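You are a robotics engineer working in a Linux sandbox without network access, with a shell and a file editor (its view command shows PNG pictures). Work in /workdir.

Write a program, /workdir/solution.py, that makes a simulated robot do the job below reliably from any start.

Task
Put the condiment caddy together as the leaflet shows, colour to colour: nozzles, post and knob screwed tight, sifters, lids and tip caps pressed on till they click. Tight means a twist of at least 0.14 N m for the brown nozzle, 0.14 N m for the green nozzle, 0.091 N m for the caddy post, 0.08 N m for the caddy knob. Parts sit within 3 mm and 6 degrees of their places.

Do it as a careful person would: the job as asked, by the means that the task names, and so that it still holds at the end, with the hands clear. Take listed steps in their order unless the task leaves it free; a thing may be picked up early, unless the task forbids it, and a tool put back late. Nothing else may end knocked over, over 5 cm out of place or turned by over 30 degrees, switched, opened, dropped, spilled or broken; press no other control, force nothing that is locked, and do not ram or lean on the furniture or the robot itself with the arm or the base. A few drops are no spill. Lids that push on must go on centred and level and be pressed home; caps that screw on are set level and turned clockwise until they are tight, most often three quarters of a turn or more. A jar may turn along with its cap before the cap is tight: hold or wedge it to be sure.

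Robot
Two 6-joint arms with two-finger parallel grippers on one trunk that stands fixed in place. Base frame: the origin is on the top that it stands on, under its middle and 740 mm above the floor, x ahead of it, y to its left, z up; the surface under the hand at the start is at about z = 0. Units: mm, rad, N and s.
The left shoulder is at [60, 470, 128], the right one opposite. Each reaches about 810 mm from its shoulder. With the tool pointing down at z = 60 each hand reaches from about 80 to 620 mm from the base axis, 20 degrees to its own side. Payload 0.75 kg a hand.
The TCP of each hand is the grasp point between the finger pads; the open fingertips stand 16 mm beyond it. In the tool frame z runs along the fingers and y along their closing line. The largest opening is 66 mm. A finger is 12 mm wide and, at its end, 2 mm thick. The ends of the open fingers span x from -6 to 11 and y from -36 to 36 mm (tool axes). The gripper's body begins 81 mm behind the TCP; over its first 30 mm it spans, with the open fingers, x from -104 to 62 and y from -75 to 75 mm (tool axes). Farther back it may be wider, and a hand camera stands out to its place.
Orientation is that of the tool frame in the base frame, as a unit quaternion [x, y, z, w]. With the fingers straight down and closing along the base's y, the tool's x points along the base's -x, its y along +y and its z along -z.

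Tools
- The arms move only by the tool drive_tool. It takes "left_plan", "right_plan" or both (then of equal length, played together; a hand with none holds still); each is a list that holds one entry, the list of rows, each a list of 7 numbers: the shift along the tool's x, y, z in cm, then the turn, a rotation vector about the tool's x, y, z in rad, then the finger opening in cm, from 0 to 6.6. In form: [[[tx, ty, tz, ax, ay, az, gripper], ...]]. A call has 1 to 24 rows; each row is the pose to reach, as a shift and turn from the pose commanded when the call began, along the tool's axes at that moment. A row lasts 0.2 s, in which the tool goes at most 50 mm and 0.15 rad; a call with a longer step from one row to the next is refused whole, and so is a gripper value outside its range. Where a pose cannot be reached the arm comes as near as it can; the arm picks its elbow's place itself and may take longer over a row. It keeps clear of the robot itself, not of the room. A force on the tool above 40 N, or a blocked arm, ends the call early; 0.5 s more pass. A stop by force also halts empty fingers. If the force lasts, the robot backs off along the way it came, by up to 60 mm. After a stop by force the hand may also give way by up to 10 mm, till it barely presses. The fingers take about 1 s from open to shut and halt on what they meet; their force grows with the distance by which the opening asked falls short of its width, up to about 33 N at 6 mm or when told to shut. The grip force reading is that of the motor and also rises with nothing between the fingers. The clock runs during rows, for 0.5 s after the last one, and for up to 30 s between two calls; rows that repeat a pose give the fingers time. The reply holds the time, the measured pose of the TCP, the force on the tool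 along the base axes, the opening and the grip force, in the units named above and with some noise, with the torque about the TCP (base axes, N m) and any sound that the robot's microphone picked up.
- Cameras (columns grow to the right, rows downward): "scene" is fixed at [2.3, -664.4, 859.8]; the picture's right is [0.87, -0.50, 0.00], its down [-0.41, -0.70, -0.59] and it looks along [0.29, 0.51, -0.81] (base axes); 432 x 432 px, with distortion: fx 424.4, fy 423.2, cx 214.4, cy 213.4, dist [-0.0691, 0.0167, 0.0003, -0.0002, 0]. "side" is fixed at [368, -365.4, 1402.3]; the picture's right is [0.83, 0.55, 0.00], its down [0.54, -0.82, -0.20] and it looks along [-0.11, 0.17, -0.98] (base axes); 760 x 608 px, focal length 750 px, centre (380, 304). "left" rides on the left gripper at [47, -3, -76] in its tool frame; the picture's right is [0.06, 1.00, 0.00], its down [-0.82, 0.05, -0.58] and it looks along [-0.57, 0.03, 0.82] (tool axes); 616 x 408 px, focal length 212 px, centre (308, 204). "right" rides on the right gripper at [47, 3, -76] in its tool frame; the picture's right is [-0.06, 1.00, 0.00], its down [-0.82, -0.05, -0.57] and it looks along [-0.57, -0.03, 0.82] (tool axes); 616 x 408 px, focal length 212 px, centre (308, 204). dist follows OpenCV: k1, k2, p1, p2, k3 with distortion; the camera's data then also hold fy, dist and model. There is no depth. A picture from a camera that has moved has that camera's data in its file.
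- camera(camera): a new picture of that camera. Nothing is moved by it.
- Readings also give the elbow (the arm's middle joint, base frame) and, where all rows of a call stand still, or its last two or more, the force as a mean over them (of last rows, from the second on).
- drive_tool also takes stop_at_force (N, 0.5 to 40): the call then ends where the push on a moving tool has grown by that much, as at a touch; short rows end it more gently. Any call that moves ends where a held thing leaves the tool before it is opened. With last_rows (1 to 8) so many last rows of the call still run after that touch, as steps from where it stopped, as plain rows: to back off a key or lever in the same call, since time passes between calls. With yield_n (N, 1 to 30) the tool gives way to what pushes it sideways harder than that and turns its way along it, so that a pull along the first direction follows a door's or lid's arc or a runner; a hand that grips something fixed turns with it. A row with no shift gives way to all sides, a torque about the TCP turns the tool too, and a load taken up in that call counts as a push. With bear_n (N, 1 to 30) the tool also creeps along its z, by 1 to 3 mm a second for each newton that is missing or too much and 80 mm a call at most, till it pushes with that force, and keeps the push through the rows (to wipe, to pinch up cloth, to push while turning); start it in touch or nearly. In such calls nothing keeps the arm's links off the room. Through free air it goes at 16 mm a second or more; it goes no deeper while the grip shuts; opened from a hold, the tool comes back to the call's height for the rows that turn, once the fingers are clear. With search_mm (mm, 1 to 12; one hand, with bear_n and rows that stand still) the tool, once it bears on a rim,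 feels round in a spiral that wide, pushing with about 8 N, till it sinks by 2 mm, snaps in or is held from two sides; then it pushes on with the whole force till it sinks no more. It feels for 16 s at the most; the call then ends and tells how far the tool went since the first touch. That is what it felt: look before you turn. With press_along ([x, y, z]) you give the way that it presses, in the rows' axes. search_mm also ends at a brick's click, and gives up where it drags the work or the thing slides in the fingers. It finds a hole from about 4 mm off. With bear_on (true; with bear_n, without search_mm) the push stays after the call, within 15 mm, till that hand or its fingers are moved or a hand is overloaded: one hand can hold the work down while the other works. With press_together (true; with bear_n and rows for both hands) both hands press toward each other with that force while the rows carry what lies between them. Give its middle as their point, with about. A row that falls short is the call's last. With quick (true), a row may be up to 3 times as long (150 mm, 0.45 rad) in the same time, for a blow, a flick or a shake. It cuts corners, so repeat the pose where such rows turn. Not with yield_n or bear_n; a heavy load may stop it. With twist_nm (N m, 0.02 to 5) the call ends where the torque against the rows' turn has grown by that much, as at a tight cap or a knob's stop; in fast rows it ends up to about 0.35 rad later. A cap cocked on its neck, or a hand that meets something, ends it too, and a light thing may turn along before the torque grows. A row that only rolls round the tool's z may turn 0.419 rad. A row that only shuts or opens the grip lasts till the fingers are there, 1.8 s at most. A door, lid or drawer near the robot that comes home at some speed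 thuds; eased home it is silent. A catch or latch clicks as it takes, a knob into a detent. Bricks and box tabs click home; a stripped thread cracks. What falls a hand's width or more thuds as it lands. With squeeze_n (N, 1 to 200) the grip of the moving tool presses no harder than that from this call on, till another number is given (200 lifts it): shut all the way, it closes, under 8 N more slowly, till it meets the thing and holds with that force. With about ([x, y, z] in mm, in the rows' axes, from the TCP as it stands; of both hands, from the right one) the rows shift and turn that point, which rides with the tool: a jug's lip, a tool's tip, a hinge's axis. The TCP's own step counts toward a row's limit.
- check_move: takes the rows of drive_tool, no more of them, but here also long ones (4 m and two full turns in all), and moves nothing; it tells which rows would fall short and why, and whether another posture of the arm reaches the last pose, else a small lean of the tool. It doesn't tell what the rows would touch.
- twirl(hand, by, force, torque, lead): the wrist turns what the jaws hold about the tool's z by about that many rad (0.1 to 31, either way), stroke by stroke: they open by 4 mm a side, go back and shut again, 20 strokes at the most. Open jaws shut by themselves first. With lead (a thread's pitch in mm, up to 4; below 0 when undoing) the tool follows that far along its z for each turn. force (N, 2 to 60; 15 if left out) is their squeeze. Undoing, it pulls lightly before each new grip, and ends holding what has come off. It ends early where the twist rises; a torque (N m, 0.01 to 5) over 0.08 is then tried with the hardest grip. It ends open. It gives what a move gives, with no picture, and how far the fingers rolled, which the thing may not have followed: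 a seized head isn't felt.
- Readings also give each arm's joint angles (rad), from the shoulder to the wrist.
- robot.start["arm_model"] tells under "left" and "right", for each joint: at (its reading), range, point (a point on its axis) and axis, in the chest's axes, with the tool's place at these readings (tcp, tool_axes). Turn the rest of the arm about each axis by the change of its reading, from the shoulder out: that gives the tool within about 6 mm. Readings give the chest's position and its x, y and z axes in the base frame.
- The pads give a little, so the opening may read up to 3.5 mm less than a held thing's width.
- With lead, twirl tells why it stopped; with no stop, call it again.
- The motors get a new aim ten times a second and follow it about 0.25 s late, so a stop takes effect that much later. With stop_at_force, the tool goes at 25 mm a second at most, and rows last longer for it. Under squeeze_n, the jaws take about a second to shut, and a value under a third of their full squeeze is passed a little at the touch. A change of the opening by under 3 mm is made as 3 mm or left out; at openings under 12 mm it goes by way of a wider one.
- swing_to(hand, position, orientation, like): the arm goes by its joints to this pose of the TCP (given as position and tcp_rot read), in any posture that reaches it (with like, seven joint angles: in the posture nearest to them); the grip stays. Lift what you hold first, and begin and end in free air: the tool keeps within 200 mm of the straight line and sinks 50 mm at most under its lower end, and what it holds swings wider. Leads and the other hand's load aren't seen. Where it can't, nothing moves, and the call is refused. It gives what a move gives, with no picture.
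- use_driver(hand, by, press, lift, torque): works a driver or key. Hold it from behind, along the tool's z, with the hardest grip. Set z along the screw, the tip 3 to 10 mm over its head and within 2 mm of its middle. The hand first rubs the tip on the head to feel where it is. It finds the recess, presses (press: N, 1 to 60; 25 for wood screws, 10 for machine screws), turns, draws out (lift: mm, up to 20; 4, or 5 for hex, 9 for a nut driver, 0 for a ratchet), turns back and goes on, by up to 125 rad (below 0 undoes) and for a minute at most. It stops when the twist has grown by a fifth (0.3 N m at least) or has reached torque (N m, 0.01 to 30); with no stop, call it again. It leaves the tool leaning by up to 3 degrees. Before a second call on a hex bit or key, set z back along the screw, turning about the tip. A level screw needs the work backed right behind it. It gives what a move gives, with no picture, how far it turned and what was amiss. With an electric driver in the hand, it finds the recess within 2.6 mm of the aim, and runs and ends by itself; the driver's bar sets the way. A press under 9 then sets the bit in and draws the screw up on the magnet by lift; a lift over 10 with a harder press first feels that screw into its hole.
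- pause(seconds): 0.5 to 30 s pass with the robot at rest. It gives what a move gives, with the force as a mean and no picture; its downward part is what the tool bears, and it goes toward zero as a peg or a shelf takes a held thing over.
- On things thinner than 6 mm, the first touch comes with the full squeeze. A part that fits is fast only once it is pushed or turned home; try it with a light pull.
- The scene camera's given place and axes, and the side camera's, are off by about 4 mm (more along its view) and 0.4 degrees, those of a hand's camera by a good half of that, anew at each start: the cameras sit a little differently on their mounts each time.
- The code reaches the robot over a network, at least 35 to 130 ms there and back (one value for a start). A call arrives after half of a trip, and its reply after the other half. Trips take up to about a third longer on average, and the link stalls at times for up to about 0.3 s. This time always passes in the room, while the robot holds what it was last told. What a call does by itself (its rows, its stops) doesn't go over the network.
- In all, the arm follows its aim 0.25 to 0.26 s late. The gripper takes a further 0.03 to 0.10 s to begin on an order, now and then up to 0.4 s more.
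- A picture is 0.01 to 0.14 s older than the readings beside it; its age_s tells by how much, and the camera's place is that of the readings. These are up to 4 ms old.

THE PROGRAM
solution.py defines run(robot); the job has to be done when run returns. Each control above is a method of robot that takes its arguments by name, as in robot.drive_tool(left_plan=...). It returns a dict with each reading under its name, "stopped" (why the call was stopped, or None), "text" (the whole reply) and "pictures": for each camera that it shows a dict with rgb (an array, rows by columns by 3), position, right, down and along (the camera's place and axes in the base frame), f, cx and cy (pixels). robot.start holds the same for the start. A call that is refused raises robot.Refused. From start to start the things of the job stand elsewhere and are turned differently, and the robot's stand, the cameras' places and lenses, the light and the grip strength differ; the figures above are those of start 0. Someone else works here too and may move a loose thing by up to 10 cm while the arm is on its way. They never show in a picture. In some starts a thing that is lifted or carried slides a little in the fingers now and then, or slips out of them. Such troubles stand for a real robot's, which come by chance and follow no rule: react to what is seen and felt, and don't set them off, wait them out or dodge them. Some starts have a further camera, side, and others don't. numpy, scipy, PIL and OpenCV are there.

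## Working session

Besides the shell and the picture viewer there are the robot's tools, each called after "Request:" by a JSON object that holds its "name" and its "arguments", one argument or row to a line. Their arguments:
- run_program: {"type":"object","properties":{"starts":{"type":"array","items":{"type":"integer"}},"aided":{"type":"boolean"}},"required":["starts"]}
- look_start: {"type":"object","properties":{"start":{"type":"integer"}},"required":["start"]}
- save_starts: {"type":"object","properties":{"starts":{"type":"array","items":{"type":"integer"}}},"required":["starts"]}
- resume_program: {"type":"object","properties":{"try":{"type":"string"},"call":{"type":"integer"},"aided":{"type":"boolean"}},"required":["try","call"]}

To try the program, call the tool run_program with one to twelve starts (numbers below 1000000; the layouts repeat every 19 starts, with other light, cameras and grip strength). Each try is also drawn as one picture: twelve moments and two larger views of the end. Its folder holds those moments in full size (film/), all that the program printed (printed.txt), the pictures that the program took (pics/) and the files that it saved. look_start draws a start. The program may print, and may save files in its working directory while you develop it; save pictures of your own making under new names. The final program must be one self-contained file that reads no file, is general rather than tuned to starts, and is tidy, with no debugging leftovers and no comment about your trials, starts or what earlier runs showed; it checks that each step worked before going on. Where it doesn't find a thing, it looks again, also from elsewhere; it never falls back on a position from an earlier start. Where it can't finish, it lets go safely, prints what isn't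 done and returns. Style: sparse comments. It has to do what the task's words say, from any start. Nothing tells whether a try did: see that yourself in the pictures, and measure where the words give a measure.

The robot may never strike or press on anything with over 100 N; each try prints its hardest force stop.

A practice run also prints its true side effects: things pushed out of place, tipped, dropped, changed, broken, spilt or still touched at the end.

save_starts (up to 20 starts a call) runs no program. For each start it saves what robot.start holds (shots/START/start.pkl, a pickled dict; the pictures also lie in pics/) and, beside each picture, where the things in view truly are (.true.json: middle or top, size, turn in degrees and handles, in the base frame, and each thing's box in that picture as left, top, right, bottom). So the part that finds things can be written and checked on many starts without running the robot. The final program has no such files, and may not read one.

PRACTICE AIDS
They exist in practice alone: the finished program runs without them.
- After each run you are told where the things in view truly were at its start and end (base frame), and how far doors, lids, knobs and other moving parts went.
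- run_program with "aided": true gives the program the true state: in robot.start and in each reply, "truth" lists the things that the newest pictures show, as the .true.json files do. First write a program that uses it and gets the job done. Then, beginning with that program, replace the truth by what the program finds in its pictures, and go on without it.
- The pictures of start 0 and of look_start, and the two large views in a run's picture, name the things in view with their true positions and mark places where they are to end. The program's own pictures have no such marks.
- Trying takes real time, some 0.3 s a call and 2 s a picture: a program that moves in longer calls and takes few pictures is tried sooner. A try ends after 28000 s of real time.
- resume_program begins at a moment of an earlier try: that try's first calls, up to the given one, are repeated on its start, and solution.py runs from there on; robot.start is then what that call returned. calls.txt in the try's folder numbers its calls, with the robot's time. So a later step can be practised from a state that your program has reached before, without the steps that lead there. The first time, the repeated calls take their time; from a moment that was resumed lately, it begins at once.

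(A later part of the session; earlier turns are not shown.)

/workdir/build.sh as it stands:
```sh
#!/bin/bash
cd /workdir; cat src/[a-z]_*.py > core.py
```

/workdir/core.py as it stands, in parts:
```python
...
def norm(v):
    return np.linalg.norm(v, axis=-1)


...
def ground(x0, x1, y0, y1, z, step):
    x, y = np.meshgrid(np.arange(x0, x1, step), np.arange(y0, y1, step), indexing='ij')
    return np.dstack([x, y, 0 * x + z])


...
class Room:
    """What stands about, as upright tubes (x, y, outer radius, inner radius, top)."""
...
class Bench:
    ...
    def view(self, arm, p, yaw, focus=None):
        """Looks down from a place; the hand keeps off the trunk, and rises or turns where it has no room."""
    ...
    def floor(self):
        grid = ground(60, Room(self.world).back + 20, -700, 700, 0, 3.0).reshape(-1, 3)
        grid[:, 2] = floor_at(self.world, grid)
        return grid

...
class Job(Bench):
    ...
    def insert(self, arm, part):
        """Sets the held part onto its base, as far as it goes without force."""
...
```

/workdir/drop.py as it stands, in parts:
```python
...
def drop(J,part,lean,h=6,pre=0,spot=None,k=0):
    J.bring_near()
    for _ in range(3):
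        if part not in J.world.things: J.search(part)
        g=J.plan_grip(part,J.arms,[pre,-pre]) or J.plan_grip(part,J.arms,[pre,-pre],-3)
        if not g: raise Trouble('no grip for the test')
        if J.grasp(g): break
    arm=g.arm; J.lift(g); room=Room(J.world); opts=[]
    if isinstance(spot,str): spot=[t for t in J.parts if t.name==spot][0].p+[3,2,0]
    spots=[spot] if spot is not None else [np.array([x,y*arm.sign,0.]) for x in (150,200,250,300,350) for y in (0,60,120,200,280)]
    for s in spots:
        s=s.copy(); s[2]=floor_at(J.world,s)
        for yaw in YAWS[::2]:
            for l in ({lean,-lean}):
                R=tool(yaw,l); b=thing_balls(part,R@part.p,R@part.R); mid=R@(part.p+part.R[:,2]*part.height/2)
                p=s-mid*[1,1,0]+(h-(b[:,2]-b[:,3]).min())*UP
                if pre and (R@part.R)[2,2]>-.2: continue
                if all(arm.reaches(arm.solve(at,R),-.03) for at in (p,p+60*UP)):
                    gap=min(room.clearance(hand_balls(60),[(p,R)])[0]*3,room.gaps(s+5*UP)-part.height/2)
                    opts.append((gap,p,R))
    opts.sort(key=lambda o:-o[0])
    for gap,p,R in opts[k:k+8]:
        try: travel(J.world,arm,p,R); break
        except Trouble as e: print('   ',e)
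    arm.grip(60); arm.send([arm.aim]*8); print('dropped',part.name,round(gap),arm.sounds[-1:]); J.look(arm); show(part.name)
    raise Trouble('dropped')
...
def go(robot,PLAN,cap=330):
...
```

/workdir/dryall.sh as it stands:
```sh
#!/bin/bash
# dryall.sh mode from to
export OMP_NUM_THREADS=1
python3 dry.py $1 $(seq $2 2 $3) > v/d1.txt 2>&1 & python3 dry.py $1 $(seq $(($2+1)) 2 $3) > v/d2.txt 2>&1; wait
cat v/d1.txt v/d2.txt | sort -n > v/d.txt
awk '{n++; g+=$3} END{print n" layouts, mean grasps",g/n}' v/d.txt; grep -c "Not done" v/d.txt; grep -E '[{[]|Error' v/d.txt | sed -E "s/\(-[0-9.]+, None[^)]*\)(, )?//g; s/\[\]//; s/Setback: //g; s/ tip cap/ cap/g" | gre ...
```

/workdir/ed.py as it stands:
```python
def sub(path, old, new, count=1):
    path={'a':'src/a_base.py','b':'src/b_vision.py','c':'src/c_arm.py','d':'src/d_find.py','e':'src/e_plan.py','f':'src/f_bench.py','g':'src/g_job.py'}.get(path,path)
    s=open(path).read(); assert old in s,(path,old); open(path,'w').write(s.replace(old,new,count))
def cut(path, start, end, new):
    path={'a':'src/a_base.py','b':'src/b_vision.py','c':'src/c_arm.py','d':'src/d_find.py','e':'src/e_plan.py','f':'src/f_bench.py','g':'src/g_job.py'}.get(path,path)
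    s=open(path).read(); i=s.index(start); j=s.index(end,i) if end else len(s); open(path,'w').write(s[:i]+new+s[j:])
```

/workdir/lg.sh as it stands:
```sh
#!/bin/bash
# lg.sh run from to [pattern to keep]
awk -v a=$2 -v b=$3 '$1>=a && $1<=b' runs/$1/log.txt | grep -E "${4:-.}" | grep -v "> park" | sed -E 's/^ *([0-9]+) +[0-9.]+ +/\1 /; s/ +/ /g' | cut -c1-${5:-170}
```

Request:
{"name": "run_program", "arguments": {
  "starts": [211,218,213,217],
  "aided": true
}}

```text
start 211: the program ran to its end; ended at 54 s after 33 calls; force stops 0; side effects: none; picture: runs/044_start211/film.png
truly, at the start (base frame, mm): condiment caddy middle [332.0, -151.0, 16.0], turned -94.0 degrees; blue salt shaker middle [424.0, 240.0, 38.0], turned -102.0 degrees; grey pepper shaker middle [424.0, -380.0, 38.0], turned -78.0 degrees; brown soy sauce cruet middle [424.0, -450.0, 59.0], turned -114.0 degrees; red chilli shaker middle [419.0, 176.0, 38.0], turned -99.0 degrees; yellow garlic shaker middle [350.0, -520.0, 38.0], turned -78.0 degrees; green vinegar cruet middle [424.0, 100.0, 59.0], turned -66.0 degrees; blue sifter middle [294.0, -372.0, 11.0], turned 116.0 degrees; blue shaker lid middle [276.0, 100.0, 14.0], turned 90.0 degrees; grey sifter middle [276.0, 170.0, 11.0], turned 90.0 degrees; grey shaker lid middle [338.0, -295.0, 14.0], turned -58.0 degrees; brown nozzle middle [288.0, 10.0, 22.0], turned -128.0 degrees; brown tip cap middle [284.0, -440.0, 13.0], turned 89.0 degrees; red sifter middle [333.0, -449.0, 11.0], turned 98.0 degrees; red shaker lid middle [270.0, -291.0, 14.0], turned -103.0 degrees; yellow sifter middle [350.0, 100.0, 11.0], turned 90.0 degrees
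truly, at the end (base frame, mm): condiment caddy middle [332.0, -151.0, 16.0], turned -94.0 degrees; blue salt shaker middle [424.0, 240.0, 38.0], turned -102.0 degrees; grey pepper shaker middle [424.0, -380.0, 38.0], turned -78.0 degrees; brown soy sauce cruet middle [424.0, -450.0, 59.0], turned -114.0 degrees; red chilli shaker middle [419.0, 176.0, 38.0], turned -99.0 degrees; yellow garlic shaker middle [351.0, -522.0, 38.0], turned -78.0 degrees; green vinegar cruet middle [424.0, 100.0, 59.0], turned -66.0 degrees; blue sifter middle [294.0, -372.0, 11.0], turned 116.0 degrees; blue shaker lid middle [276.0, 100.0, 14.0], turned 90.0 degrees; grey sifter middle [276.0, 170.0, 11.0], turned 90.0 degrees; grey shaker lid middle [338.0, -295.0, 14.0], turned -58.0 degrees; brown nozzle middle [288.0, 10.0, 22.0], turned -128.0 degrees; brown tip cap middle [284.0, -440.0, 13.0], turned 89.0 degrees; red sifter middle [333.0, -449.0, 11.0], turned 98.0 degrees; red shaker lid middle [270.0, -291.0, 14.0], turned -103.0 degrees; yellow sifter middle [350.0, 100.0, 11.0], turned 90.0 degrees
missing after survey []
Traceback (most recent call last):
  File "/workdir/dev.py", line 92, in go
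    if callable(only): return only(J)
                              ~~~~^^^
  File "/workdir/drop.py", line 41, in exp
    if how: J.attempt(partial(drop,J,part,*how),1)
            ~~~~~~~~~^^^^^^^^^^^^^^^^^^^^^^^^^^^^^
  File "/workdir/core.py", line 2059, in attempt
    return step()
  File "/workdir/drop.py", line 29, in drop
    arm.grip(60); arm.send([arm.aim]*8); print('dropped',part.name,round(gap),arm.sounds[-1:]); J.look(arm); show(part.name)
                                                                         ^^^
UnboundLocalError: cannot access local variable 'gap' where it is not associated with a value
cpu 13

start 218: the program ran to its end; ended at 428 s after 334 calls; force stops 0; side effects: none; picture: runs/044_start218/film.png
truly, at the start (base frame, mm): condiment caddy middle [316.0, -148.0, 16.0], turned -8.0 degrees; blue salt shaker middle [424.0, 240.0, 38.0], turned -102.0 degrees; grey pepper shaker middle [424.0, -380.0, 38.0], turned -78.0 degrees; brown soy sauce cruet middle [424.0, -450.0, 59.0], turned -114.0 degrees; red chilli shaker middle [373.0, 175.0, 38.0], turned 157.0 degrees; yellow garlic shaker middle [350.0, -520.0, 38.0], turned -78.0 degrees; green vinegar cruet middle [424.0, 100.0, 59.0], turned -66.0 degrees; blue sifter middle [276.0, -380.0, 11.0], turned 90.0 degrees; blue shaker lid middle [295.0, 87.0, 14.0], turned -179.0 degrees; grey sifter middle [276.0, 170.0, 11.0], turned 90.0 degrees; grey shaker lid middle [350.0, -310.0, 14.0], turned 90.0 degrees; brown nozzle middle [298.0, 13.0, 22.0], turned 170.0 degrees; brown tip cap middle [263.0, -439.0, 13.0], turned -79.0 degrees; red sifter middle [350.0, -450.0, 11.0], turned 90.0 degrees; red shaker lid middle [275.0, -295.0, 14.0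], turned -18.0 degrees; yellow sifter middle [350.0, 100.0, 11.0], turned 90.0 degrees
truly, at the end (base frame, mm): condiment caddy middle [316.0, -148.0, 16.0], turned -8.0 degrees; blue salt shaker middle [279.0, -194.0, 50.0], turned -108.0 degrees; grey pepper shaker middle [338.0, -204.0, 50.0], turned -19.0 degrees; brown soy sauce cruet middle [424.0, -451.0, 59.0], turned -114.0 degrees; red chilli shaker middle [375.0, -157.0, 50.0], turned 172.0 degrees; yellow garlic shaker middle [350.0, -522.0, 38.0], turned -78.0 degrees; green vinegar cruet middle [424.0, 100.0, 59.0], turned -66.0 degrees; blue sifter middle [279.0, -194.0, 81.0], turned 107.0 degrees; blue shaker lid middle [295.0, 87.0, 14.0], turned -179.0 degrees; grey sifter middle [338.0, -204.0, 81.0], turned 91.0 degrees; grey shaker lid middle [349.0, -312.0, 14.0], turned 90.0 degrees; brown nozzle middle [298.0, 13.0, 22.0], turned 170.0 degrees; brown tip cap middle [263.0, -441.0, 14.0], turned 12.0 degrees; red sifter middle [375.0, -157.0, 81.0], turned 72.0 degrees; red shaker lid middle [274.0, -297.0, 14.0], turned -17.0 degrees; yellow sifter middle [350.0, 100.0, 11.0], turned 90.0 degrees
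missing after survey []
grey shaker seated; calls 22-53 t 74 off [-0.2  0.8  0.1]
   truth grey shaker [{'centre': [339.0, -202.0, 50.0], 'yaw': -18.0, 'tilt': 0}]
Setback: the grey sifter has slipped out.
grey sifter seated; calls 64-122 t 163 off [0.2 0.  0.2]
   truth grey sifter [{'centre': [338.0, -204.0, 81.0], 'yaw': 91.0, 'tilt': 0}]
blue shaker seated; calls 122-172 t 223 off [ 0.3 -0.2  0.1]
   truth blue shaker [{'centre': [279.0, -196.0, 50.0], 'yaw': -108.0, 'tilt': 0}]
Setback: the blue sifter has slipped out.
blue sifter seated; calls 190-228 t 291 off [-0.  -0.   0.1]
   truth blue sifter [{'centre': [279.0, -194.0, 81.0], 'yaw': 107.0, 'tilt': 0}]
red shaker seated; calls 228-279 t 352 off [ 1.1 -0.1  0. ]
   truth red shaker [{'centre': [376.0, -155.0, 50.0], 'yaw': 172.0, 'tilt': 0}]
Setback: the fingers did not close on the red sifter.
red sifter seated; calls 292-332 t 426 off [ 0.2 -0.   0.2]
   truth red sifter [{'centre': [375.0, -157.0, 81.0], 'yaw': 72.0, 'tilt': 0}]
cpu 35

start 213: the program ran to its end; ended at 493 s after 374 calls; force stops 0; side effects: none; picture: runs/044_start213/film.png
truly, at the start (base frame, mm): condiment caddy middle [337.0, -127.0, 16.0], turned -90.0 degrees; blue salt shaker middle [424.0, 240.0, 38.0], turned -102.0 degrees; grey pepper shaker middle [424.0, -380.0, 38.0], turned -78.0 degrees; brown soy sauce cruet middle [424.0, -450.0, 59.0], turned -114.0 degrees; red chilli shaker middle [423.0, 173.0, 38.0], turned 105.0 degrees; yellow garlic shaker middle [350.0, -520.0, 38.0], turned -78.0 degrees; green vinegar cruet middle [412.0, 78.0, 59.0], turned -89.0 degrees; blue sifter middle [276.0, -380.0, 11.0], turned 90.0 degrees; blue shaker lid middle [276.0, 100.0, 14.0], turned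 90.0 degrees; grey sifter middle [336.0, 172.0, 11.0], turned 130.0 degrees; grey shaker lid middle [350.0, -310.0, 14.0], turned 90.0 degrees; brown nozzle middle [320.0, 39.0, 22.0], turned -74.0 degrees; brown tip cap middle [276.0, -450.0, 17.0], turned 90.0 degrees; red sifter middle [337.0, -438.0, 11.0], turned -152.0 degrees; red shaker lid middle [276.0, -310.0, 14.0], turned 90.0 degrees; yellow sifter middle [350.0, 100.0, 11.0], turned 90.0 degrees
truly, at the end (base frame, mm): condiment caddy middle [337.0, -127.0, 16.0], turned -90.0 degrees; blue salt shaker middle [424.0, 240.0, 38.0], turned -102.0 degrees; grey pepper shaker middle [285.0, -157.0, 50.0], turned -19.0 degrees; brown soy sauce cruet middle [424.0, -450.0, 59.0], turned -114.0 degrees; red chilli shaker middle [338.0, -187.0, 50.0], turned -111.0 degrees; yellow garlic shaker middle [336.0, -68.0, 50.0], turned -77.0 degrees; green vinegar cruet middle [412.0, 78.0, 59.0], turned -89.0 degrees; blue sifter middle [276.0, -380.0, 11.0], turned 90.0 degrees; blue shaker lid middle [276.0, 100.0, 14.0], turned 90.0 degrees; grey sifter middle [285.0, -157.0, 81.0], turned 132.0 degrees; grey shaker lid middle [350.0, -310.0, 14.0], turned 90.0 degrees; brown nozzle middle [320.0, 39.0, 22.0], turned -74.0 degrees; brown tip cap middle [276.0, -450.0, 17.0], turned 90.0 degrees; red sifter middle [338.0, -187.0, 81.0], turned 179.0 degrees; red shaker lid middle [276.0, -310.0, 14.0], turned 90.0 degrees; yellow sifter middle [336.0, -68.0, 81.0], turned 116.0 degrees
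missing after survey []
dropped red shaker -43 []
   truth red shaker [{'centre': [341.0, 174.0, 52.0], 'yaw': -110.0, 'tilt': 0}]
Setback: dropped.
red shaker seated; calls 48-104 t 157 off [0.2 0.2 0. ]
   truth red shaker [{'centre': [337.0, -187.0, 50.0], 'yaw': -111.0, 'tilt': 0}]
Setback: the red sifter has slipped out.
red sifter seated; calls 120-158 t 229 off [-0.1 -0.  -0. ]
   truth red sifter [{'centre': [336.0, -188.0, 81.0], 'yaw': 179.0, 'tilt': 0}]
grey shaker seated; calls 158-185 t 262 off [0.2 0.7 0.1]
   truth grey shaker [{'centre': [285.0, -157.0, 50.0], 'yaw': -19.0, 'tilt': 0}]
Setback: the grey sifter has slipped out.
grey sifter seated; calls 201-262 t 360 off [0.3 0.  0.4]
   truth grey sifter [{'centre': [285.0, -157.0, 81.0], 'yaw': 132.0, 'tilt': 0}]
yellow shaker seated; calls 262-291 t 394 off [0.3 0.7 0.1]
   truth yellow shaker [{'centre': [337.0, -66.0, 50.0], 'yaw': -78.0, 'tilt': 0}]
Setback: the yellow sifter has slipped out.
yellow sifter seated; calls 307-372 t 491 off [ 0.  -0.2  0. ]
   truth yellow sifter [{'centre': [336.0, -68.0, 81.0], 'yaw': 116.0, 'tilt': 0}]
Traceback (most recent call last):
  File "/workdir/dev.py", line 92, in go
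    if callable(only): return only(J)
                              ~~~~^^^
  File "/workdir/drop.py", line 50, in exp
    J.attempt(J.review,1)
    ~~~~~~~~~^^^^^^^^^^^^
  File "/workdir/core.py", line 2059, in attempt
    return step()
  File "/workdir/dev.py", line 38, in g
    try: r=f(self,*a,**k)
           ~^^^^^^^^^^^^^
  File "/workdir/core.py", line 2021, in review
    if bottle.kind in BOTTLES and bottle.done and not self.in_place(arm, self.world.borne(bottle)[-1], seen):
                                                      ~~~~~~~~~~~~~^^^^^^^^^^^^^^^^^^^^^^^^^^^^^^^^^^^^^^^^^
  File "/workdir/dev.py", line 38, in g
    try: r=f(self,*a,**k)
           ~^^^^^^^^^^^^^
  File "/workdir/core.py", line 1995, in in_place
    seen = self.view(arm, [*part.p[:2], z], yaw, part)
  File "/workdir/core.py", line 1353, in view
    p = p + max(155 - norm(p[:2]), 0) * unit(p * [1, 1, 0])
                                             ~~^~~~~~~~~~~
TypeError: can't multiply sequence by non-int of type 'list'
cpu 40

start 217: the program ran to its end; ended at 509 s after 363 calls; force stops 0; side effects: none; picture: runs/044_start217/film.png
truly, at the start (base frame, mm): condiment caddy middle [339.0, -145.0, 16.0], turned -91.0 degrees; blue salt shaker middle [424.0, 240.0, 38.0], turned -102.0 degrees; grey pepper shaker middle [424.0, -380.0, 38.0], turned -78.0 degrees; brown soy sauce cruet middle [424.0, -450.0, 59.0], turned -114.0 degrees; red chilli shaker middle [425.0, 164.0, 38.0], turned -6.0 degrees; yellow garlic shaker middle [350.0, -520.0, 38.0], turned -78.0 degrees; green vinegar cruet middle [415.0, 37.0, 59.0], turned -114.0 degrees; blue sifter middle [276.0, -380.0, 11.0], turned 90.0 degrees; blue shaker lid middle [276.0, 100.0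, 14.0], turned 90.0 degrees; grey sifter middle [276.0, 170.0, 11.0], turned 90.0 degrees; grey shaker lid middle [350.0, -310.0, 14.0], turned 90.0 degrees; brown nozzle middle [276.0, 30.0, 22.0], turned 90.0 degrees; brown tip cap middle [276.0, -450.0, 17.0], turned 90.0 degrees; red sifter middle [350.0, -450.0, 11.0], turned 90.0 degrees; red shaker lid middle [276.0, -310.0, 14.0], turned 90.0 degrees; yellow sifter middle [350.0, 100.0, 11.0], turned 90.0 degrees
truly, at the end (base frame, mm): condiment caddy middle [339.0, -145.0, 16.0], turned -91.0 degrees; blue salt shaker middle [287.0, -114.0, 50.0], turned 78.0 degrees; grey pepper shaker middle [287.0, -174.0, 50.0], turned 42.0 degrees; brown soy sauce cruet middle [424.0, -450.0, 59.0], turned -114.0 degrees; red chilli shaker middle [425.0, 165.0, 38.0], turned -6.0 degrees; yellow garlic shaker middle [339.0, -86.0, 50.0], turned -78.0 degrees; green vinegar cruet middle [416.0, 37.0, 59.0], turned -114.0 degrees; blue sifter middle [287.0, -114.0, 81.0], turned 154.0 degrees; blue shaker lid middle [277.0, 100.0, 14.0], turned 90.0 degrees; grey sifter middle [287.0, -174.0, 81.0], turned 100.0 degrees; grey shaker lid middle [350.0, -310.0, 14.0], turned 90.0 degrees; brown nozzle middle [277.0, 30.0, 22.0], turned 90.0 degrees; brown tip cap middle [272.0, -520.0, 17.0], turned 92.0 degrees; red sifter middle [350.0, -450.0, 11.0], turned 90.0 degrees; red shaker lid middle [276.0, -310.0, 14.0], turned 90.0 degrees; yellow sifter middle [339.0, -86.0, 81.0], turned 145.0 degrees
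missing after survey []
dropped blue shaker -49 []
   truth blue shaker [{'centre': [279.0, 101.0, 58.0], 'yaw': 78.0, 'tilt': 0}]
Setback: dropped.
blue shaker seated; calls 40-105 t 164 off [ 0.4 -0.   0. ]
   truth blue shaker [{'centre': [288.0, -114.0, 50.0], 'yaw': 78.0, 'tilt': 0}]
Setback: the fingers did not close on the blue sifter.
blue sifter seated; calls 116-164 t 238 off [-0.1 -0.3  0. ]
   truth blue sifter [{'centre': [287.0, -114.0, 81.0], 'yaw': 154.0, 'tilt': 0}]
yellow shaker seated; calls 164-189 t 270 off [-0.4  0.9  0.1]
   truth yellow shaker [{'centre': [339.0, -84.0, 50.0], 'yaw': -78.0, 'tilt': 0}]
Setback: the yellow sifter has slipped out.
yellow sifter seated; calls 205-263 t 374 off [-0.  -0.1  0.1]
   truth yellow sifter [{'centre': [339.0, -86.0, 81.0], 'yaw': 145.0, 'tilt': 0}]
grey shaker seated; calls 263-289 t 409 off [0.3 1.  0. ]
   truth grey shaker [{'centre': [287.0, -174.0, 50.0], 'yaw': 42.0, 'tilt': 0}]
Setback: the grey sifter has slipped out.
grey sifter seated; calls 301-361 t 507 off [0.2 0.  0.3]
   truth grey sifter [{'centre': [287.0, -174.0, 81.0], 'yaw': 100.0, 'tilt': 0}]
cpu 41
```

```bash
cd /workdir && python3 - <<'EOF'
from ed import *
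sub('g','seen = self.view(arm, [*part.p[:2], z], yaw, part)','seen = self.view(arm, np.r_[part.p[:2], z], yaw, part)')
EOF
./build.sh; grep -n "self.view(\|\.view(" src/*.py | cut -c1-170; for r in 044_start218 044_start213 044_start217; do ./lg.sh $r 30 400 "adopt|good_grip Grip|set_down" 150 | grep -v shaker | grep -E "sifter|set_down" | head -14; echo; done
```

```text
src/f_bench.py:165:            self.view(arm, middle + [dx, arm.sign * dy, 255], arm.sign * yaw)
src/f_bench.py:240:                    self.view(arm, place * [1, 1, 0] + 25 * heading(yaw) + aside + 240 * UP, yaw)
src/f_bench.py:323:        if not self.confirm(part, self.view(arm, above, np.arctan2(-R[1, 0], -R[0, 0]), part), before):
src/g_job.py:37:        self.check_caddy(arm, self.view(arm, caddy.p + stud + 90 * UP, -turn / 2))
src/g_job.py:53:        self.check_caddy(arm, self.view(arm, p + 130 * UP, 0))
src/g_job.py:62:            seen = self.view(arm, before + 30 * heading(yaw) + 290 * UP, yaw)
src/g_job.py:295:                seen = self.view(arm, np.r_[part.p[:2], z], yaw, part)
src/g_job.py:319:        seen = self.view(arm, self.caddy.p + [30, 0, 290], 0)
70 > adopt grey sifter [279. 173. 4.] ..
78 > set_down left
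78 = good_grip Grip(right,grey sifter,yaw 0.00,lean 0.00,open 48.5)
89 = good_grip Grip(right,grey sifter,yaw 0.00,lean 0.00,open 48.5)
131 > set_down left
196 > adopt blue sifter [ 291. -376. 4.] ..
196 = good_grip Grip(right,blue sifter,yaw 0.00,lean 0.00,open 48.5)
239 > set_down left
298 > adopt red sifter [ 375. -451. 4.] ..
298 = good_grip Grip(right,red sifter,yaw 0.26,lean 0.00,open 48.5)

64 > set_down left
126 > adopt red sifter [ 339. -433. 4.] ..
126 = good_grip Grip(right,red sifter,yaw 0.52,lean 0.00,open 48.5)
207 > adopt grey sifter [336. 173. 4.] ..
216 > set_down left
216 = good_grip Grip(right,grey sifter,yaw 0.00,lean 0.00,open 48.5)
228 = good_grip Grip(right,grey sifter,yaw 0.00,lean 0.00,open 48.5)
313 > adopt yellow sifter [348. 104. 4.] ..
321 > set_down left
321 = good_grip Grip(right,yellow sifter,yaw 0.00,lean 0.00,open 48.5)
334 = good_grip Grip(right,yellow sifter,yaw 0.00,lean 0.00,open 48.5)

67 > set_down left
122 > adopt blue sifter [ 270. -403. 4.] ..
122 = good_grip Grip(right,blue sifter,yaw -0.79,lean 0.00,open 48.5)
212 > adopt yellow sifter [348. 86. 4.] ..
220 > set_down left
220 = good_grip Grip(right,yellow sifter,yaw 0.00,lean 0.00,open 48.5)
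232 = good_grip Grip(right,yellow sifter,yaw 0.00,lean 0.00,open 48.5)
307 > adopt grey sifter [276. 170. 4.] ..
315 > set_down left
315 = good_grip Grip(right,grey sifter,yaw 0.00,lean 0.00,open 48.5)
327 = good_grip Grip(right,grey sifter,yaw 0.00,lean 0.00,open 48.5)
```

```bash
cd /workdir && python3 - <<'EOF'
from ed import *
sub('drop.py',"            for l in ({lean,-lean}):","            for l in ({lean,-lean} if lean<1.3 else [lean]):")
EOF
cat > solution.py <<'EOF'
import sys; sys.path.insert(0,'/workdir')
import drop
def plan(cs,l,h):
    out=[]
    for c in cs: out+=[(c+' shaker',),(c+' sifter',l,h)]
    return out
PLAN={'211':plan(['yellow','red','blue'],1.5,45),'218':plan(['grey','blue','red'],1.57,45),'213':plan(['red','grey','yellow'],1.5,60),'217':plan(['blue','yellow','grey'],1.6,50)}
def run(robot): drop.go(robot,PLAN,cap=520)
EOF
```

```text
(no output)
```

Request:
{"name": "run_program", "arguments": {
  "starts": [211,218,213,217],
  "aided": true
}}

```text
start 211: the program ran to its end; ended at 627 s after 425 calls; force stops 0; side effects: none; picture: runs/045_start211/film.png
truly, at the start (base frame, mm): condiment caddy middle [332.0, -151.0, 16.0], turned -94.0 degrees; blue salt shaker middle [424.0, 240.0, 38.0], turned -102.0 degrees; grey pepper shaker middle [424.0, -380.0, 38.0], turned -78.0 degrees; brown soy sauce cruet middle [424.0, -450.0, 59.0], turned -114.0 degrees; red chilli shaker middle [419.0, 176.0, 38.0], turned -99.0 degrees; yellow garlic shaker middle [350.0, -520.0, 38.0], turned -78.0 degrees; green vinegar cruet middle [424.0, 100.0, 59.0], turned -66.0 degrees; blue sifter middle [294.0, -372.0, 11.0], turned 116.0 degrees; blue shaker lid middle [276.0, 100.0, 14.0], turned 90.0 degrees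; grey sifter middle [276.0, 170.0, 11.0], turned 90.0 degrees; grey shaker lid middle [338.0, -295.0, 14.0], turned -58.0 degrees; brown nozzle middle [288.0, 10.0, 22.0], turned -128.0 degrees; brown tip cap middle [284.0, -440.0, 13.0], turned 89.0 degrees; red sifter middle [333.0, -449.0, 11.0], turned 98.0 degrees; red shaker lid middle [270.0, -291.0, 14.0], turned -103.0 degrees; yellow sifter middle [350.0, 100.0, 11.0], turned 90.0 degrees
truly, at the end (base frame, mm): condiment caddy middle [332.0, -151.0, 16.0], turned -94.0 degrees; blue salt shaker middle [282.0, -118.0, 50.0], turned -103.0 degrees; grey pepper shaker middle [424.0, -380.0, 38.0], turned -78.0 degrees; brown soy sauce cruet middle [424.0, -450.0, 59.0], turned -114.0 degrees; red chilli shaker middle [327.0, -211.0, 50.0], turned -41.0 degrees; yellow garlic shaker middle [337.0, -92.0, 50.0], turned -77.0 degrees; green vinegar cruet middle [424.0, 100.0, 59.0], turned -66.0 degrees; blue sifter middle [282.0, -118.0, 81.0], turned 46.0 degrees; blue shaker lid middle [276.0, 100.0, 14.0], turned 90.0 degrees; grey sifter middle [276.0, 170.0, 11.0], turned 90.0 degrees; grey shaker lid middle [338.0, -295.0, 14.0], turned -58.0 degrees; brown nozzle middle [288.0, 10.0, 22.0], turned -128.0 degrees; brown tip cap middle [284.0, -440.0, 13.0], turned 89.0 degrees; red sifter middle [327.0, -211.0, 81.0], turned -45.0 degrees; red shaker lid middle [270.0, -291.0, 14.0], turned -103.0 degrees; yellow sifter middle [337.0, -92.0, 81.0], turned -160.0 degrees
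missing after survey []
yellow shaker seated; calls 22-48 t 72 off [1.  0.3 0.1]
   truth yellow shaker [{'centre': [337.0, -91.0, 50.0], 'yaw': -78.0, 'tilt': 0}]
dropped yellow sifter 23 []
   truth yellow sifter [{'centre': [181.0, 54.0, 7.0], 'yaw': -62.0, 'tilt': 180}]
Setback: dropped.
yellow sifter seated; calls 66-142 t 232 off [0.2 0.  0.1]
   truth yellow sifter [{'centre': [337.0, -92.0, 81.0], 'yaw': -160.0, 'tilt': 0}]
red shaker seated; calls 142-197 t 297 off [-0.  -0.3  0.1]
   truth red shaker [{'centre': [327.0, -211.0, 50.0], 'yaw': -40.0, 'tilt': 0}]
dropped red sifter 20 []
   truth red sifter [{'centre': [174.0, -101.0, 7.0], 'yaw': -177.0, 'tilt': 180}]
Setback: dropped.
red sifter seated; calls 215-288 t 445 off [0.2 0.  0.2]
   truth red sifter [{'centre': [327.0, -211.0, 81.0], 'yaw': -45.0, 'tilt': 0}]
blue shaker seated; calls 288-340 t 508 off [0.9 0.2 0.1]
   truth blue shaker [{'centre': [283.0, -117.0, 50.0], 'yaw': -103.0, 'tilt': 0}]
dropped blue sifter 23 []
   truth blue sifter [{'centre': [107.0, -147.0, 7.0], 'yaw': 96.0, 'tilt': 180}]
Setback: dropped.
blue sifter seated; calls 358-423 t 625 off [-0.1  0.2 -0.2]
   truth blue sifter [{'centre': [282.0, -118.0, 81.0], 'yaw': 46.0, 'tilt': 0}]
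cpu 44

start 218: the program ran to its end; ended at 638 s after 456 calls; force stops 0; side effects: none; picture: runs/045_start218/film.png
truly, at the start (base frame, mm): condiment caddy middle [316.0, -148.0, 16.0], turned -8.0 degrees; blue salt shaker middle [424.0, 240.0, 38.0], turned -102.0 degrees; grey pepper shaker middle [424.0, -380.0, 38.0], turned -78.0 degrees; brown soy sauce cruet middle [424.0, -450.0, 59.0], turned -114.0 degrees; red chilli shaker middle [373.0, 175.0, 38.0], turned 157.0 degrees; yellow garlic shaker middle [350.0, -520.0, 38.0], turned -78.0 degrees; green vinegar cruet middle [424.0, 100.0, 59.0], turned -66.0 degrees; blue sifter middle [276.0, -380.0, 11.0], turned 90.0 degrees; blue shaker lid middle [295.0, 87.0, 14.0], turned -179.0 degrees; grey sifter middle [276.0, 170.0, 11.0], turned 90.0 degrees; grey shaker lid middle [350.0, -310.0, 14.0], turned 90.0 degrees; brown nozzle middle [298.0, 13.0, 22.0], turned 170.0 degrees; brown tip cap middle [263.0, -439.0, 13.0], turned -79.0 degrees; red sifter middle [350.0, -450.0, 11.0], turned 90.0 degrees; red shaker lid middle [275.0, -295.0, 14.0], turned -18.0 degrees; yellow sifter middle [350.0, 100.0, 11.0], turned 90.0 degrees
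truly, at the end (base frame, mm): condiment caddy middle [316.0, -148.0, 16.0], turned -8.0 degrees; blue salt shaker middle [280.0, -194.0, 50.0], turned -102.0 degrees; grey pepper shaker middle [339.0, -204.0, 50.0], turned -18.0 degrees; brown soy sauce cruet middle [424.0, -450.0, 59.0], turned -114.0 degrees; red chilli shaker middle [375.0, -156.0, 50.0], turned 173.0 degrees; yellow garlic shaker middle [350.0, -520.0, 38.0], turned -78.0 degrees; green vinegar cruet middle [424.0, 100.0, 59.0], turned -66.0 degrees; blue sifter middle [280.0, -194.0, 81.0], turned 44.0 degrees; blue shaker lid middle [295.0, 87.0, 14.0], turned -179.0 degrees; grey sifter middle [339.0, -204.0, 81.0], turned -113.0 degrees; grey shaker lid middle [350.0, -310.0, 14.0], turned 90.0 degrees; brown nozzle middle [298.0, 13.0, 22.0], turned 170.0 degrees; brown tip cap middle [263.0, -439.0, 13.0], turned -79.0 degrees; red sifter middle [375.0, -156.0, 81.0], turned -16.0 degrees; red shaker lid middle [275.0, -295.0, 14.0], turned -18.0 degrees; yellow sifter middle [350.0, 100.0, 11.0], turned 90.0 degrees
missing after survey []
grey shaker seated; calls 22-48 t 70 off [0.7 0.4 0.1]
   truth grey shaker [{'centre': [340.0, -203.0, 50.0], 'yaw': -18.0, 'tilt': 0}]
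dropped grey sifter 14 []
   truth grey sifter [{'centre': [267.0, 196.0, 11.0], 'yaw': 90.0, 'tilt': 180}]
Setback: dropped.
grey sifter seated; calls 66-164 t 247 off [ 0.2 -0.   0.2]
   truth grey sifter [{'centre': [339.0, -204.0, 81.0], 'yaw': -113.0, 'tilt': 0}]
blue shaker seated; calls 164-214 t 309 off [ 0.8 -0.4  0.1]
   truth blue shaker [{'centre': [280.0, -196.0, 50.0], 'yaw': -101.0, 'tilt': 0}]
dropped blue sifter 4 []
   truth blue sifter [{'centre': [100.0, -144.0, 7.0], 'yaw': 118.0, 'tilt': 180}]
Setback: dropped.
blue sifter seated; calls 231-312 t 441 off [-0.   0.1  0.1]
   truth blue sifter [{'centre': [280.0, -194.0, 81.0], 'yaw': 44.0, 'tilt': 0}]
red shaker seated; calls 312-367 t 506 off [0.9 0.1 0. ]
   truth red shaker [{'centre': [376.0, -155.0, 50.0], 'yaw': 172.0, 'tilt': 0}]
dropped red sifter 5 []
   truth red sifter [{'centre': [95.0, -154.0, 7.0], 'yaw': 167.0, 'tilt': 180}]
Setback: dropped.
red sifter seated; calls 387-454 t 636 off [ 0.2 -0.   0.3]
   truth red sifter [{'centre': [375.0, -156.0, 81.0], 'yaw': -16.0, 'tilt': 0}]
cpu 51

start 213: the program ran to its end; ended at 734 s after 476 calls; force stops 0; side effects: none; picture: runs/045_start213/film.png
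truly, at the start (base frame, mm): condiment caddy middle [337.0, -127.0, 16.0], turned -90.0 degrees; blue salt shaker middle [424.0, 240.0, 38.0], turned -102.0 degrees; grey pepper shaker middle [424.0, -380.0, 38.0], turned -78.0 degrees; brown soy sauce cruet middle [424.0, -450.0, 59.0], turned -114.0 degrees; red chilli shaker middle [423.0, 173.0, 38.0], turned 105.0 degrees; yellow garlic shaker middle [350.0, -520.0, 38.0], turned -78.0 degrees; green vinegar cruet middle [412.0, 78.0, 59.0], turned -89.0 degrees; blue sifter middle [276.0, -380.0, 11.0], turned 90.0 degrees; blue shaker lid middle [276.0, 100.0, 14.0], turned 90.0 degrees; grey sifter middle [336.0, 172.0, 11.0], turned 130.0 degrees; grey shaker lid middle [350.0, -310.0, 14.0], turned 90.0 degrees; brown nozzle middle [320.0, 39.0, 22.0], turned -74.0 degrees; brown tip cap middle [276.0, -450.0, 17.0], turned 90.0 degrees; red sifter middle [337.0, -438.0, 11.0], turned -152.0 degrees; red shaker lid middle [276.0, -310.0, 14.0], turned 90.0 degrees; yellow sifter middle [350.0, 100.0, 11.0], turned 90.0 degrees
truly, at the end (base frame, mm): condiment caddy middle [337.0, -127.0, 16.0], turned -90.0 degrees; blue salt shaker middle [424.0, 240.0, 38.0], turned -102.0 degrees; grey pepper shaker middle [285.0, -157.0, 50.0], turned -18.0 degrees; brown soy sauce cruet middle [424.0, -450.0, 59.0], turned -114.0 degrees; red chilli shaker middle [338.0, -187.0, 50.0], turned 155.0 degrees; yellow garlic shaker middle [337.0, -67.0, 50.0], turned -78.0 degrees; green vinegar cruet middle [412.0, 78.0, 59.0], turned -90.0 degrees; blue sifter middle [276.0, -380.0, 11.0], turned 90.0 degrees; blue shaker lid middle [276.0, 100.0, 14.0], turned 90.0 degrees; grey sifter middle [285.0, -157.0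, 81.0], turned 170.0 degrees; grey shaker lid middle [350.0, -310.0, 14.0], turned 90.0 degrees; brown nozzle middle [320.0, 39.0, 22.0], turned -74.0 degrees; brown tip cap middle [276.0, -450.0, 17.0], turned 90.0 degrees; red sifter middle [32.0, -170.0, 7.0], turned 51.0 degrees; red shaker lid middle [276.0, -310.0, 14.0], turned 90.0 degrees; yellow sifter middle [337.0, -67.0, 81.0], turned -159.0 degrees
missing after survey []
red shaker seated; calls 22-76 t 103 off [0.3 0.9 0. ]
   truth red shaker [{'centre': [337.0, -187.0, 50.0], 'yaw': 155.0, 'tilt': 0}]
dropped red sifter 68 []
   truth red sifter [{'centre': [182.0, -104.0, 7.0], 'yaw': 107.0, 'tilt': 180}]
Setback: dropped.
Setback: the red sifter was not found.
Setback: the red sifter was not found.
FAILED red sifter
   truth red sifter [{'centre': [32.0, -170.0, 7.0], 'yaw': 51.0, 'tilt': 0}]
grey shaker seated; calls 230-261 t 422 off [0.3 0.7 0.1]
   truth grey shaker [{'centre': [285.0, -157.0, 50.0], 'yaw': -18.0, 'tilt': 0}]
dropped grey sifter 69 []
   truth grey sifter [{'centre': [198.0, 302.0, 7.0], 'yaw': -99.0, 'tilt': 180}]
Setback: dropped.
grey sifter seated; calls 279-352 t 561 off [0.3 0.  0.4]
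   truth grey sifter [{'centre': [285.0, -157.0, 81.0], 'yaw': 170.0, 'tilt': 0}]
yellow shaker seated; calls 352-383 t 595 off [-0.2  0.4  0.1]
   truth yellow shaker [{'centre': [336.0, -67.0, 50.0], 'yaw': -78.0, 'tilt': 0}]
dropped yellow sifter 69 []
   truth yellow sifter [{'centre': [190.0, 295.0, 7.0], 'yaw': -61.0, 'tilt': 180}]
Setback: dropped.
yellow sifter seated; calls 400-474 t 732 off [-0.2  0.1 -0. ]
   truth yellow sifter [{'centre': [337.0, -67.0, 81.0], 'yaw': -159.0, 'tilt': 0}]
cpu 56

start 217: the program ran to its end; ended at 933 s after 522 calls; force stops 0; side effects: none; picture: runs/045_start217/film.png
truly, at the start (base frame, mm): condiment caddy middle [339.0, -145.0, 16.0], turned -91.0 degrees; blue salt shaker middle [424.0, 240.0, 38.0], turned -102.0 degrees; grey pepper shaker middle [424.0, -380.0, 38.0], turned -78.0 degrees; brown soy sauce cruet middle [424.0, -450.0, 59.0], turned -114.0 degrees; red chilli shaker middle [425.0, 164.0, 38.0], turned -6.0 degrees; yellow garlic shaker middle [350.0, -520.0, 38.0], turned -78.0 degrees; green vinegar cruet middle [415.0, 37.0, 59.0], turned -114.0 degrees; blue sifter middle [276.0, -380.0, 11.0], turned 90.0 degrees; blue shaker lid middle [276.0, 100.0, 14.0], turned 90.0 degrees; grey sifter middle [276.0, 170.0, 11.0], turned 90.0 degrees; grey shaker lid middle [350.0, -310.0, 14.0], turned 90.0 degrees; brown nozzle middle [276.0, 30.0, 22.0], turned 90.0 degrees; brown tip cap middle [276.0, -450.0, 17.0], turned 90.0 degrees; red sifter middle [350.0, -450.0, 11.0], turned 90.0 degrees; red shaker lid middle [276.0, -310.0, 14.0], turned 90.0 degrees; yellow sifter middle [350.0, 100.0, 11.0], turned 90.0 degrees
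truly, at the end (base frame, mm): condiment caddy middle [339.0, -145.0, 16.0], turned -91.0 degrees; blue salt shaker middle [287.0, -114.0, 50.0], turned -103.0 degrees; grey pepper shaker middle [424.0, -380.0, 38.0], turned -78.0 degrees; brown soy sauce cruet middle [424.0, -450.0, 59.0], turned -114.0 degrees; red chilli shaker middle [425.0, 164.0, 38.0], turned -6.0 degrees; yellow garlic shaker middle [340.0, -84.0, 50.0], turned -77.0 degrees; green vinegar cruet middle [415.0, 37.0, 59.0], turned -114.0 degrees; blue sifter middle [287.0, -114.0, 81.0], turned 149.0 degrees; blue shaker lid middle [276.0, 100.0, 14.0], turned 90.0 degrees; grey sifter middle [276.0, 169.0, 11.0], turned 89.0 degrees; grey shaker lid middle [350.0, -310.0, 14.0], turned 90.0 degrees; brown nozzle middle [276.0, 30.0, 22.0], turned 90.0 degrees; brown tip cap middle [276.0, -450.0, 17.0], turned 90.0 degrees; red sifter middle [350.0, -450.0, 11.0], turned 90.0 degrees; red shaker lid middle [276.0, -310.0, 14.0], turned 90.0 degrees; yellow sifter middle [270.0, 196.0, 19.0], turned 1.0 degrees
missing after survey []
blue shaker seated; calls 22-68 t 101 off [-0.1  0.4  0. ]
   truth blue shaker [{'centre': [287.0, -114.0, 50.0], 'yaw': -102.0, 'tilt': 0}]
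dropped blue sifter 7 []
   truth blue sifter [{'centre': [103.0, -197.0, 7.0], 'yaw': 89.0, 'tilt': 180}]
Setback: dropped.
blue sifter seated; calls 83-160 t 235 off [-0.1 -0.2  0. ]
   truth blue sifter [{'centre': [287.0, -114.0, 81.0], 'yaw': 149.0, 'tilt': 0}]
yellow shaker seated; calls 160-187 t 268 off [-0.   0.8  0.1]
   truth yellow shaker [{'centre': [340.0, -84.0, 50.0], 'yaw': -77.0, 'tilt': 0}]
dropped yellow sifter 14 []
   truth yellow sifter [{'centre': [270.0, 196.0, 19.0], 'yaw': 1.0, 'tilt': 148}]
Setback: dropped.
Setback: the yellow sifter was not found.
Traceback (most recent call last):
  File "/workdir/dev.py", line 92, in go
    if callable(only): return only(J)
                              ~~~~^^^
  File "/workdir/drop.py", line 47, in exp
    J.attempt(partial(J.install,part),2,lambda:part.done)
    ~~~~~~~~~^^^^^^^^^^^^^^^^^^^^^^^^^^^^^^^^^^^^^^^^^^^^
  File "/workdir/core.py", line 2059, in attempt
    return step()
  File "/workdir/dev.py", line 72, in install2
    install(J,part)
    ~~~~~~~^^^^^^^^
  File "/workdir/core.py", line 1968, in install
    arm = self.fetch(part)
  File "/workdir/core.py", line 1771, in fetch
    self.search(part)
    ~~~~~~~~~~~^^^^^^
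  File "/workdir/dev.py", line 38, in g
    try: r=f(self,*a,**k)
           ~^^^^^^^^^^^^^
  File "/workdir/core.py", line 1458, in search
    self.view(arm, place * [1, 1, 0] + 25 * heading(yaw) + aside + 240 * UP, yaw)
    ~~~~~~~~~^^^^^^^^^^^^^^^^^^^^^^^^^^^^^^^^^^^^^^^^^^^^^^^^^^^^^^^^^^^^^^^^^^^^
  File "/workdir/core.py", line 1360, in view
    return self.look(arm, focus)
           ~~~~~~~~~^^^^^^^^^^^^
  File "/workdir/dev.py", line 59, in look2
    Q=look(J,arm,focus); log('LOOK',{t.name:round(float(q),2) for t,q in Q.items() if q is not None and t.kind!='tray'})
  File "/workdir/drop.py", line 35, in look2
    if dev.G['robot'].n>cap: raise Enough
                             ^^^^^^^^^^^^
drop.Enough
cpu 82
```

```bash
cd /workdir && python3 - <<'EOF'
from ed import *
sub('f','max(155 - norm(p[:2]), 0)','max(145 - norm(p[:2]), 0)')
sub('f','grid = ground(60, Room(self.world).back + 20, -700, 700, 0, 3.0)','grid = ground(0, Room(self.world).back + 20, -700, 700, 0, 3.0)')
EOF
./build.sh; export OMP_NUM_THREADS=1; K='shaker,cruet,sifter,tip cap,post'; (python3 t70.py "$K" 102 108 126 > v/e1.txt 2>&1 & python3 t70.py "$K" 134 115 125 > v/e2.txt 2>&1; wait); cat v/e1.txt v/e2.txt | sed -E "s/(yellow|red|grey|blue|green|brown) //g; s/'//g; s/\([a-z ]+, [0-9]+, [123]\)(, )?//g" | cut -c1-330; ./dryall.sh s 0 18; ./lg.sh 045_start213 130 175 "set_down|LOOK|withdraw|grasp|lift|adopt" 170 | head -30
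```

```text
7 [(cruet, 90, 4), ]  [(-2.8, shaker, set_down>travel>move, socket, ball58, 1/20), (-3.6, cruet, set_down>travel>move, mast, ball58, 6/26), (-2.4, post, fetch>grasp>move, rim, ball20, 2/3)]
13 [(shaker, 90, 4), ]  
12 [(cruet, 90, 4), (post, 90, 4)]  
1 [(cruet, 90, 4), ]  
1 [(cruet, 90, 4), (post, 90, 4)]  
11 []  
19 layouts, mean grasps 28.7895
0
3 grasps 30  ['green cap/end']   12s
4 grasps 29   [0.31]  9s
12 grasps 32  ['green cap/end', 'brown cap/end']   11s
13 grasps 31  ['brown cap/end']   12s
131 LOOK {'caddy': 0.72, 'red lid': 0.74, 'blue sifter': 0.79, 'brown tip cap': 0.75, 'yellow shaker': 0.6}
131 > adopt red sifter [ 81. -160. 0.] ..
131 > grasp Grip(right,red sifter,yaw 0.00,lean 0.00,open 48.5)
133 LOOK {'caddy': 0.68, 'red shaker': 0.64, 'red sifter': 0.03}
133 = grasp False
135 LOOK {'caddy': 0.59, 'red shaker': 0.7, 'red lid': 0.79, 'grey lid': 0.88, 'post': 0.61, 'socket': 0.61}
137 LOOK {'caddy': 0.56, 'red shaker': 0.71, 'brown nozzle': 0.76, 'red lid': 0.85, 'grey lid': 0.88, 'yellow sifter': 0.76, 'blue lid': 0.77, 'blue sifter': 0.79, 'green
139 LOOK {'caddy': 0.68, 'red shaker': 0.68, 'brown tip cap': 0.84, 'yellow shaker': 0.59}
141 LOOK {'caddy': 0.74, 'brown nozzle': 0.8, 'red lid': 0.81, 'grey lid': 0.89, 'blue lid': 0.83, 'blue sifter': 0.83, 'green nozzle': 0.8, 'grey shaker': 0.69, 'post': 
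143 LOOK {'caddy': 0.66, 'brown nozzle': 0.73, 'red lid': 0.78, 'grey lid': 0.82, 'yellow sifter': 0.78, 'blue lid': 0.75, 'green tip cap': 0.73, 'green cruet': 0.68, 'bl
145 LOOK {'caddy': 0.63, 'red shaker': 0.72, 'red lid': 0.79, 'grey lid': 0.86, 'blue sifter': 0.85, 'grey shaker': 0.86, 'brown tip cap': 0.87, 'yellow shaker': 0.64, 's
148 LOOK {'caddy': 0.72, 'brown nozzle': 0.89, 'red lid': 0.85, 'blue lid': 0.91, 'green tip cap': 0.85, 'green cruet': 0.63, 'blue sifter': 0.8, 'knob': 0.85}
150 LOOK {'caddy': 0.79, 'yellow sifter': 0.85, 'blue lid': 0.9, 'grey sifter': 0.89, 'yellow lid': 0.81, 'knob': 0.87, 'blue shaker': 0.64}
152 LOOK {'caddy': 0.71, 'red shaker': 0.72, 'brown nozzle': 0.86, 'red lid': 0.79, 'grey lid': 0.87, 'yellow sifter': 0.86, 'blue lid': 0.92, 'green tip cap': 0.74, 'gre
155 LOOK {'caddy': 0.75, 'red shaker': 0.82, 'brown nozzle': 0.79, 'red lid': 0.83, 'grey lid': 0.74, 'yellow sifter': 0.85, 'green tip cap': 0.89, 'green cruet': 0.65, '
157 LOOK {'caddy': 0.77, 'red shaker': 0.77, 'yellow sifter': 0.83, 'green tip cap': 0.81, 'green cruet': 0.62, 'grey sifter': 0.83, 'yellow lid': 0.77, 'blue shaker': 0.
159 LOOK {'caddy': 0.69, 'red shaker': 0.83, 'red lid': 0.82, 'grey lid': 0.83, 'green nozzle': 0.79, 'post': 0.59, 'grey shaker': 0.56, 'brown cruet': 0.64, 'yellow shak
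161 LOOK {'caddy': 0.55, 'red shaker': 0.63, 'red lid': 0.86, 'grey lid': 0.83, 'blue sifter': 0.85, 'green nozzle': 0.85, 'grey shaker': 0.61, 'brown tip cap': 0.74, 'br
163 LOOK {'caddy': 0.51, 'red shaker': 0.57, 'red lid': 0.85, 'grey lid': 0.81, 'yellow sifter': 0.78, 'green tip cap': 0.7, 'green cruet': 0.72, 'blue sifter': 0.84, 'gr
165 LOOK {'green nozzle': 0.69, 'grey shaker': 0.78, 'brown tip cap': 0.82, 'brown cruet': 0.68, 'yellow shaker': 0.64}
168 LOOK {'caddy': 0.74, 'red shaker': 0.74, 'brown nozzle': 0.86, 'yellow sifter': 0.87, 'green tip cap': 0.84, 'blue lid': 0.83, 'green cruet': 0.69, 'grey sifter': 0.8
170 LOOK {'brown nozzle': 0.87, 'yellow sifter': 0.86, 'green tip cap': 0.85, 'blue lid': 0.86, 'green cruet': 0.77, 'grey sifter': 0.88, 'yellow lid': 0.83, 'blue shaker
172 LOOK {'caddy': 0.64, 'red shaker': 0.69, 'brown nozzle': 0.87, 'grey lid': 0.8, 'green tip cap': 0.88, 'yellow sifter': 0.92, 'blue lid': 0.84, 'green cruet': 0.73, '
174 LOOK {'caddy': 0.71, 'yellow sifter': 0.86, 'blue lid': 0.87, 'green cruet': 0.7, 'grey sifter': 0.88, 'yellow lid': 0.91, 'knob': 0.92, 'blue shaker': 0.7}
```

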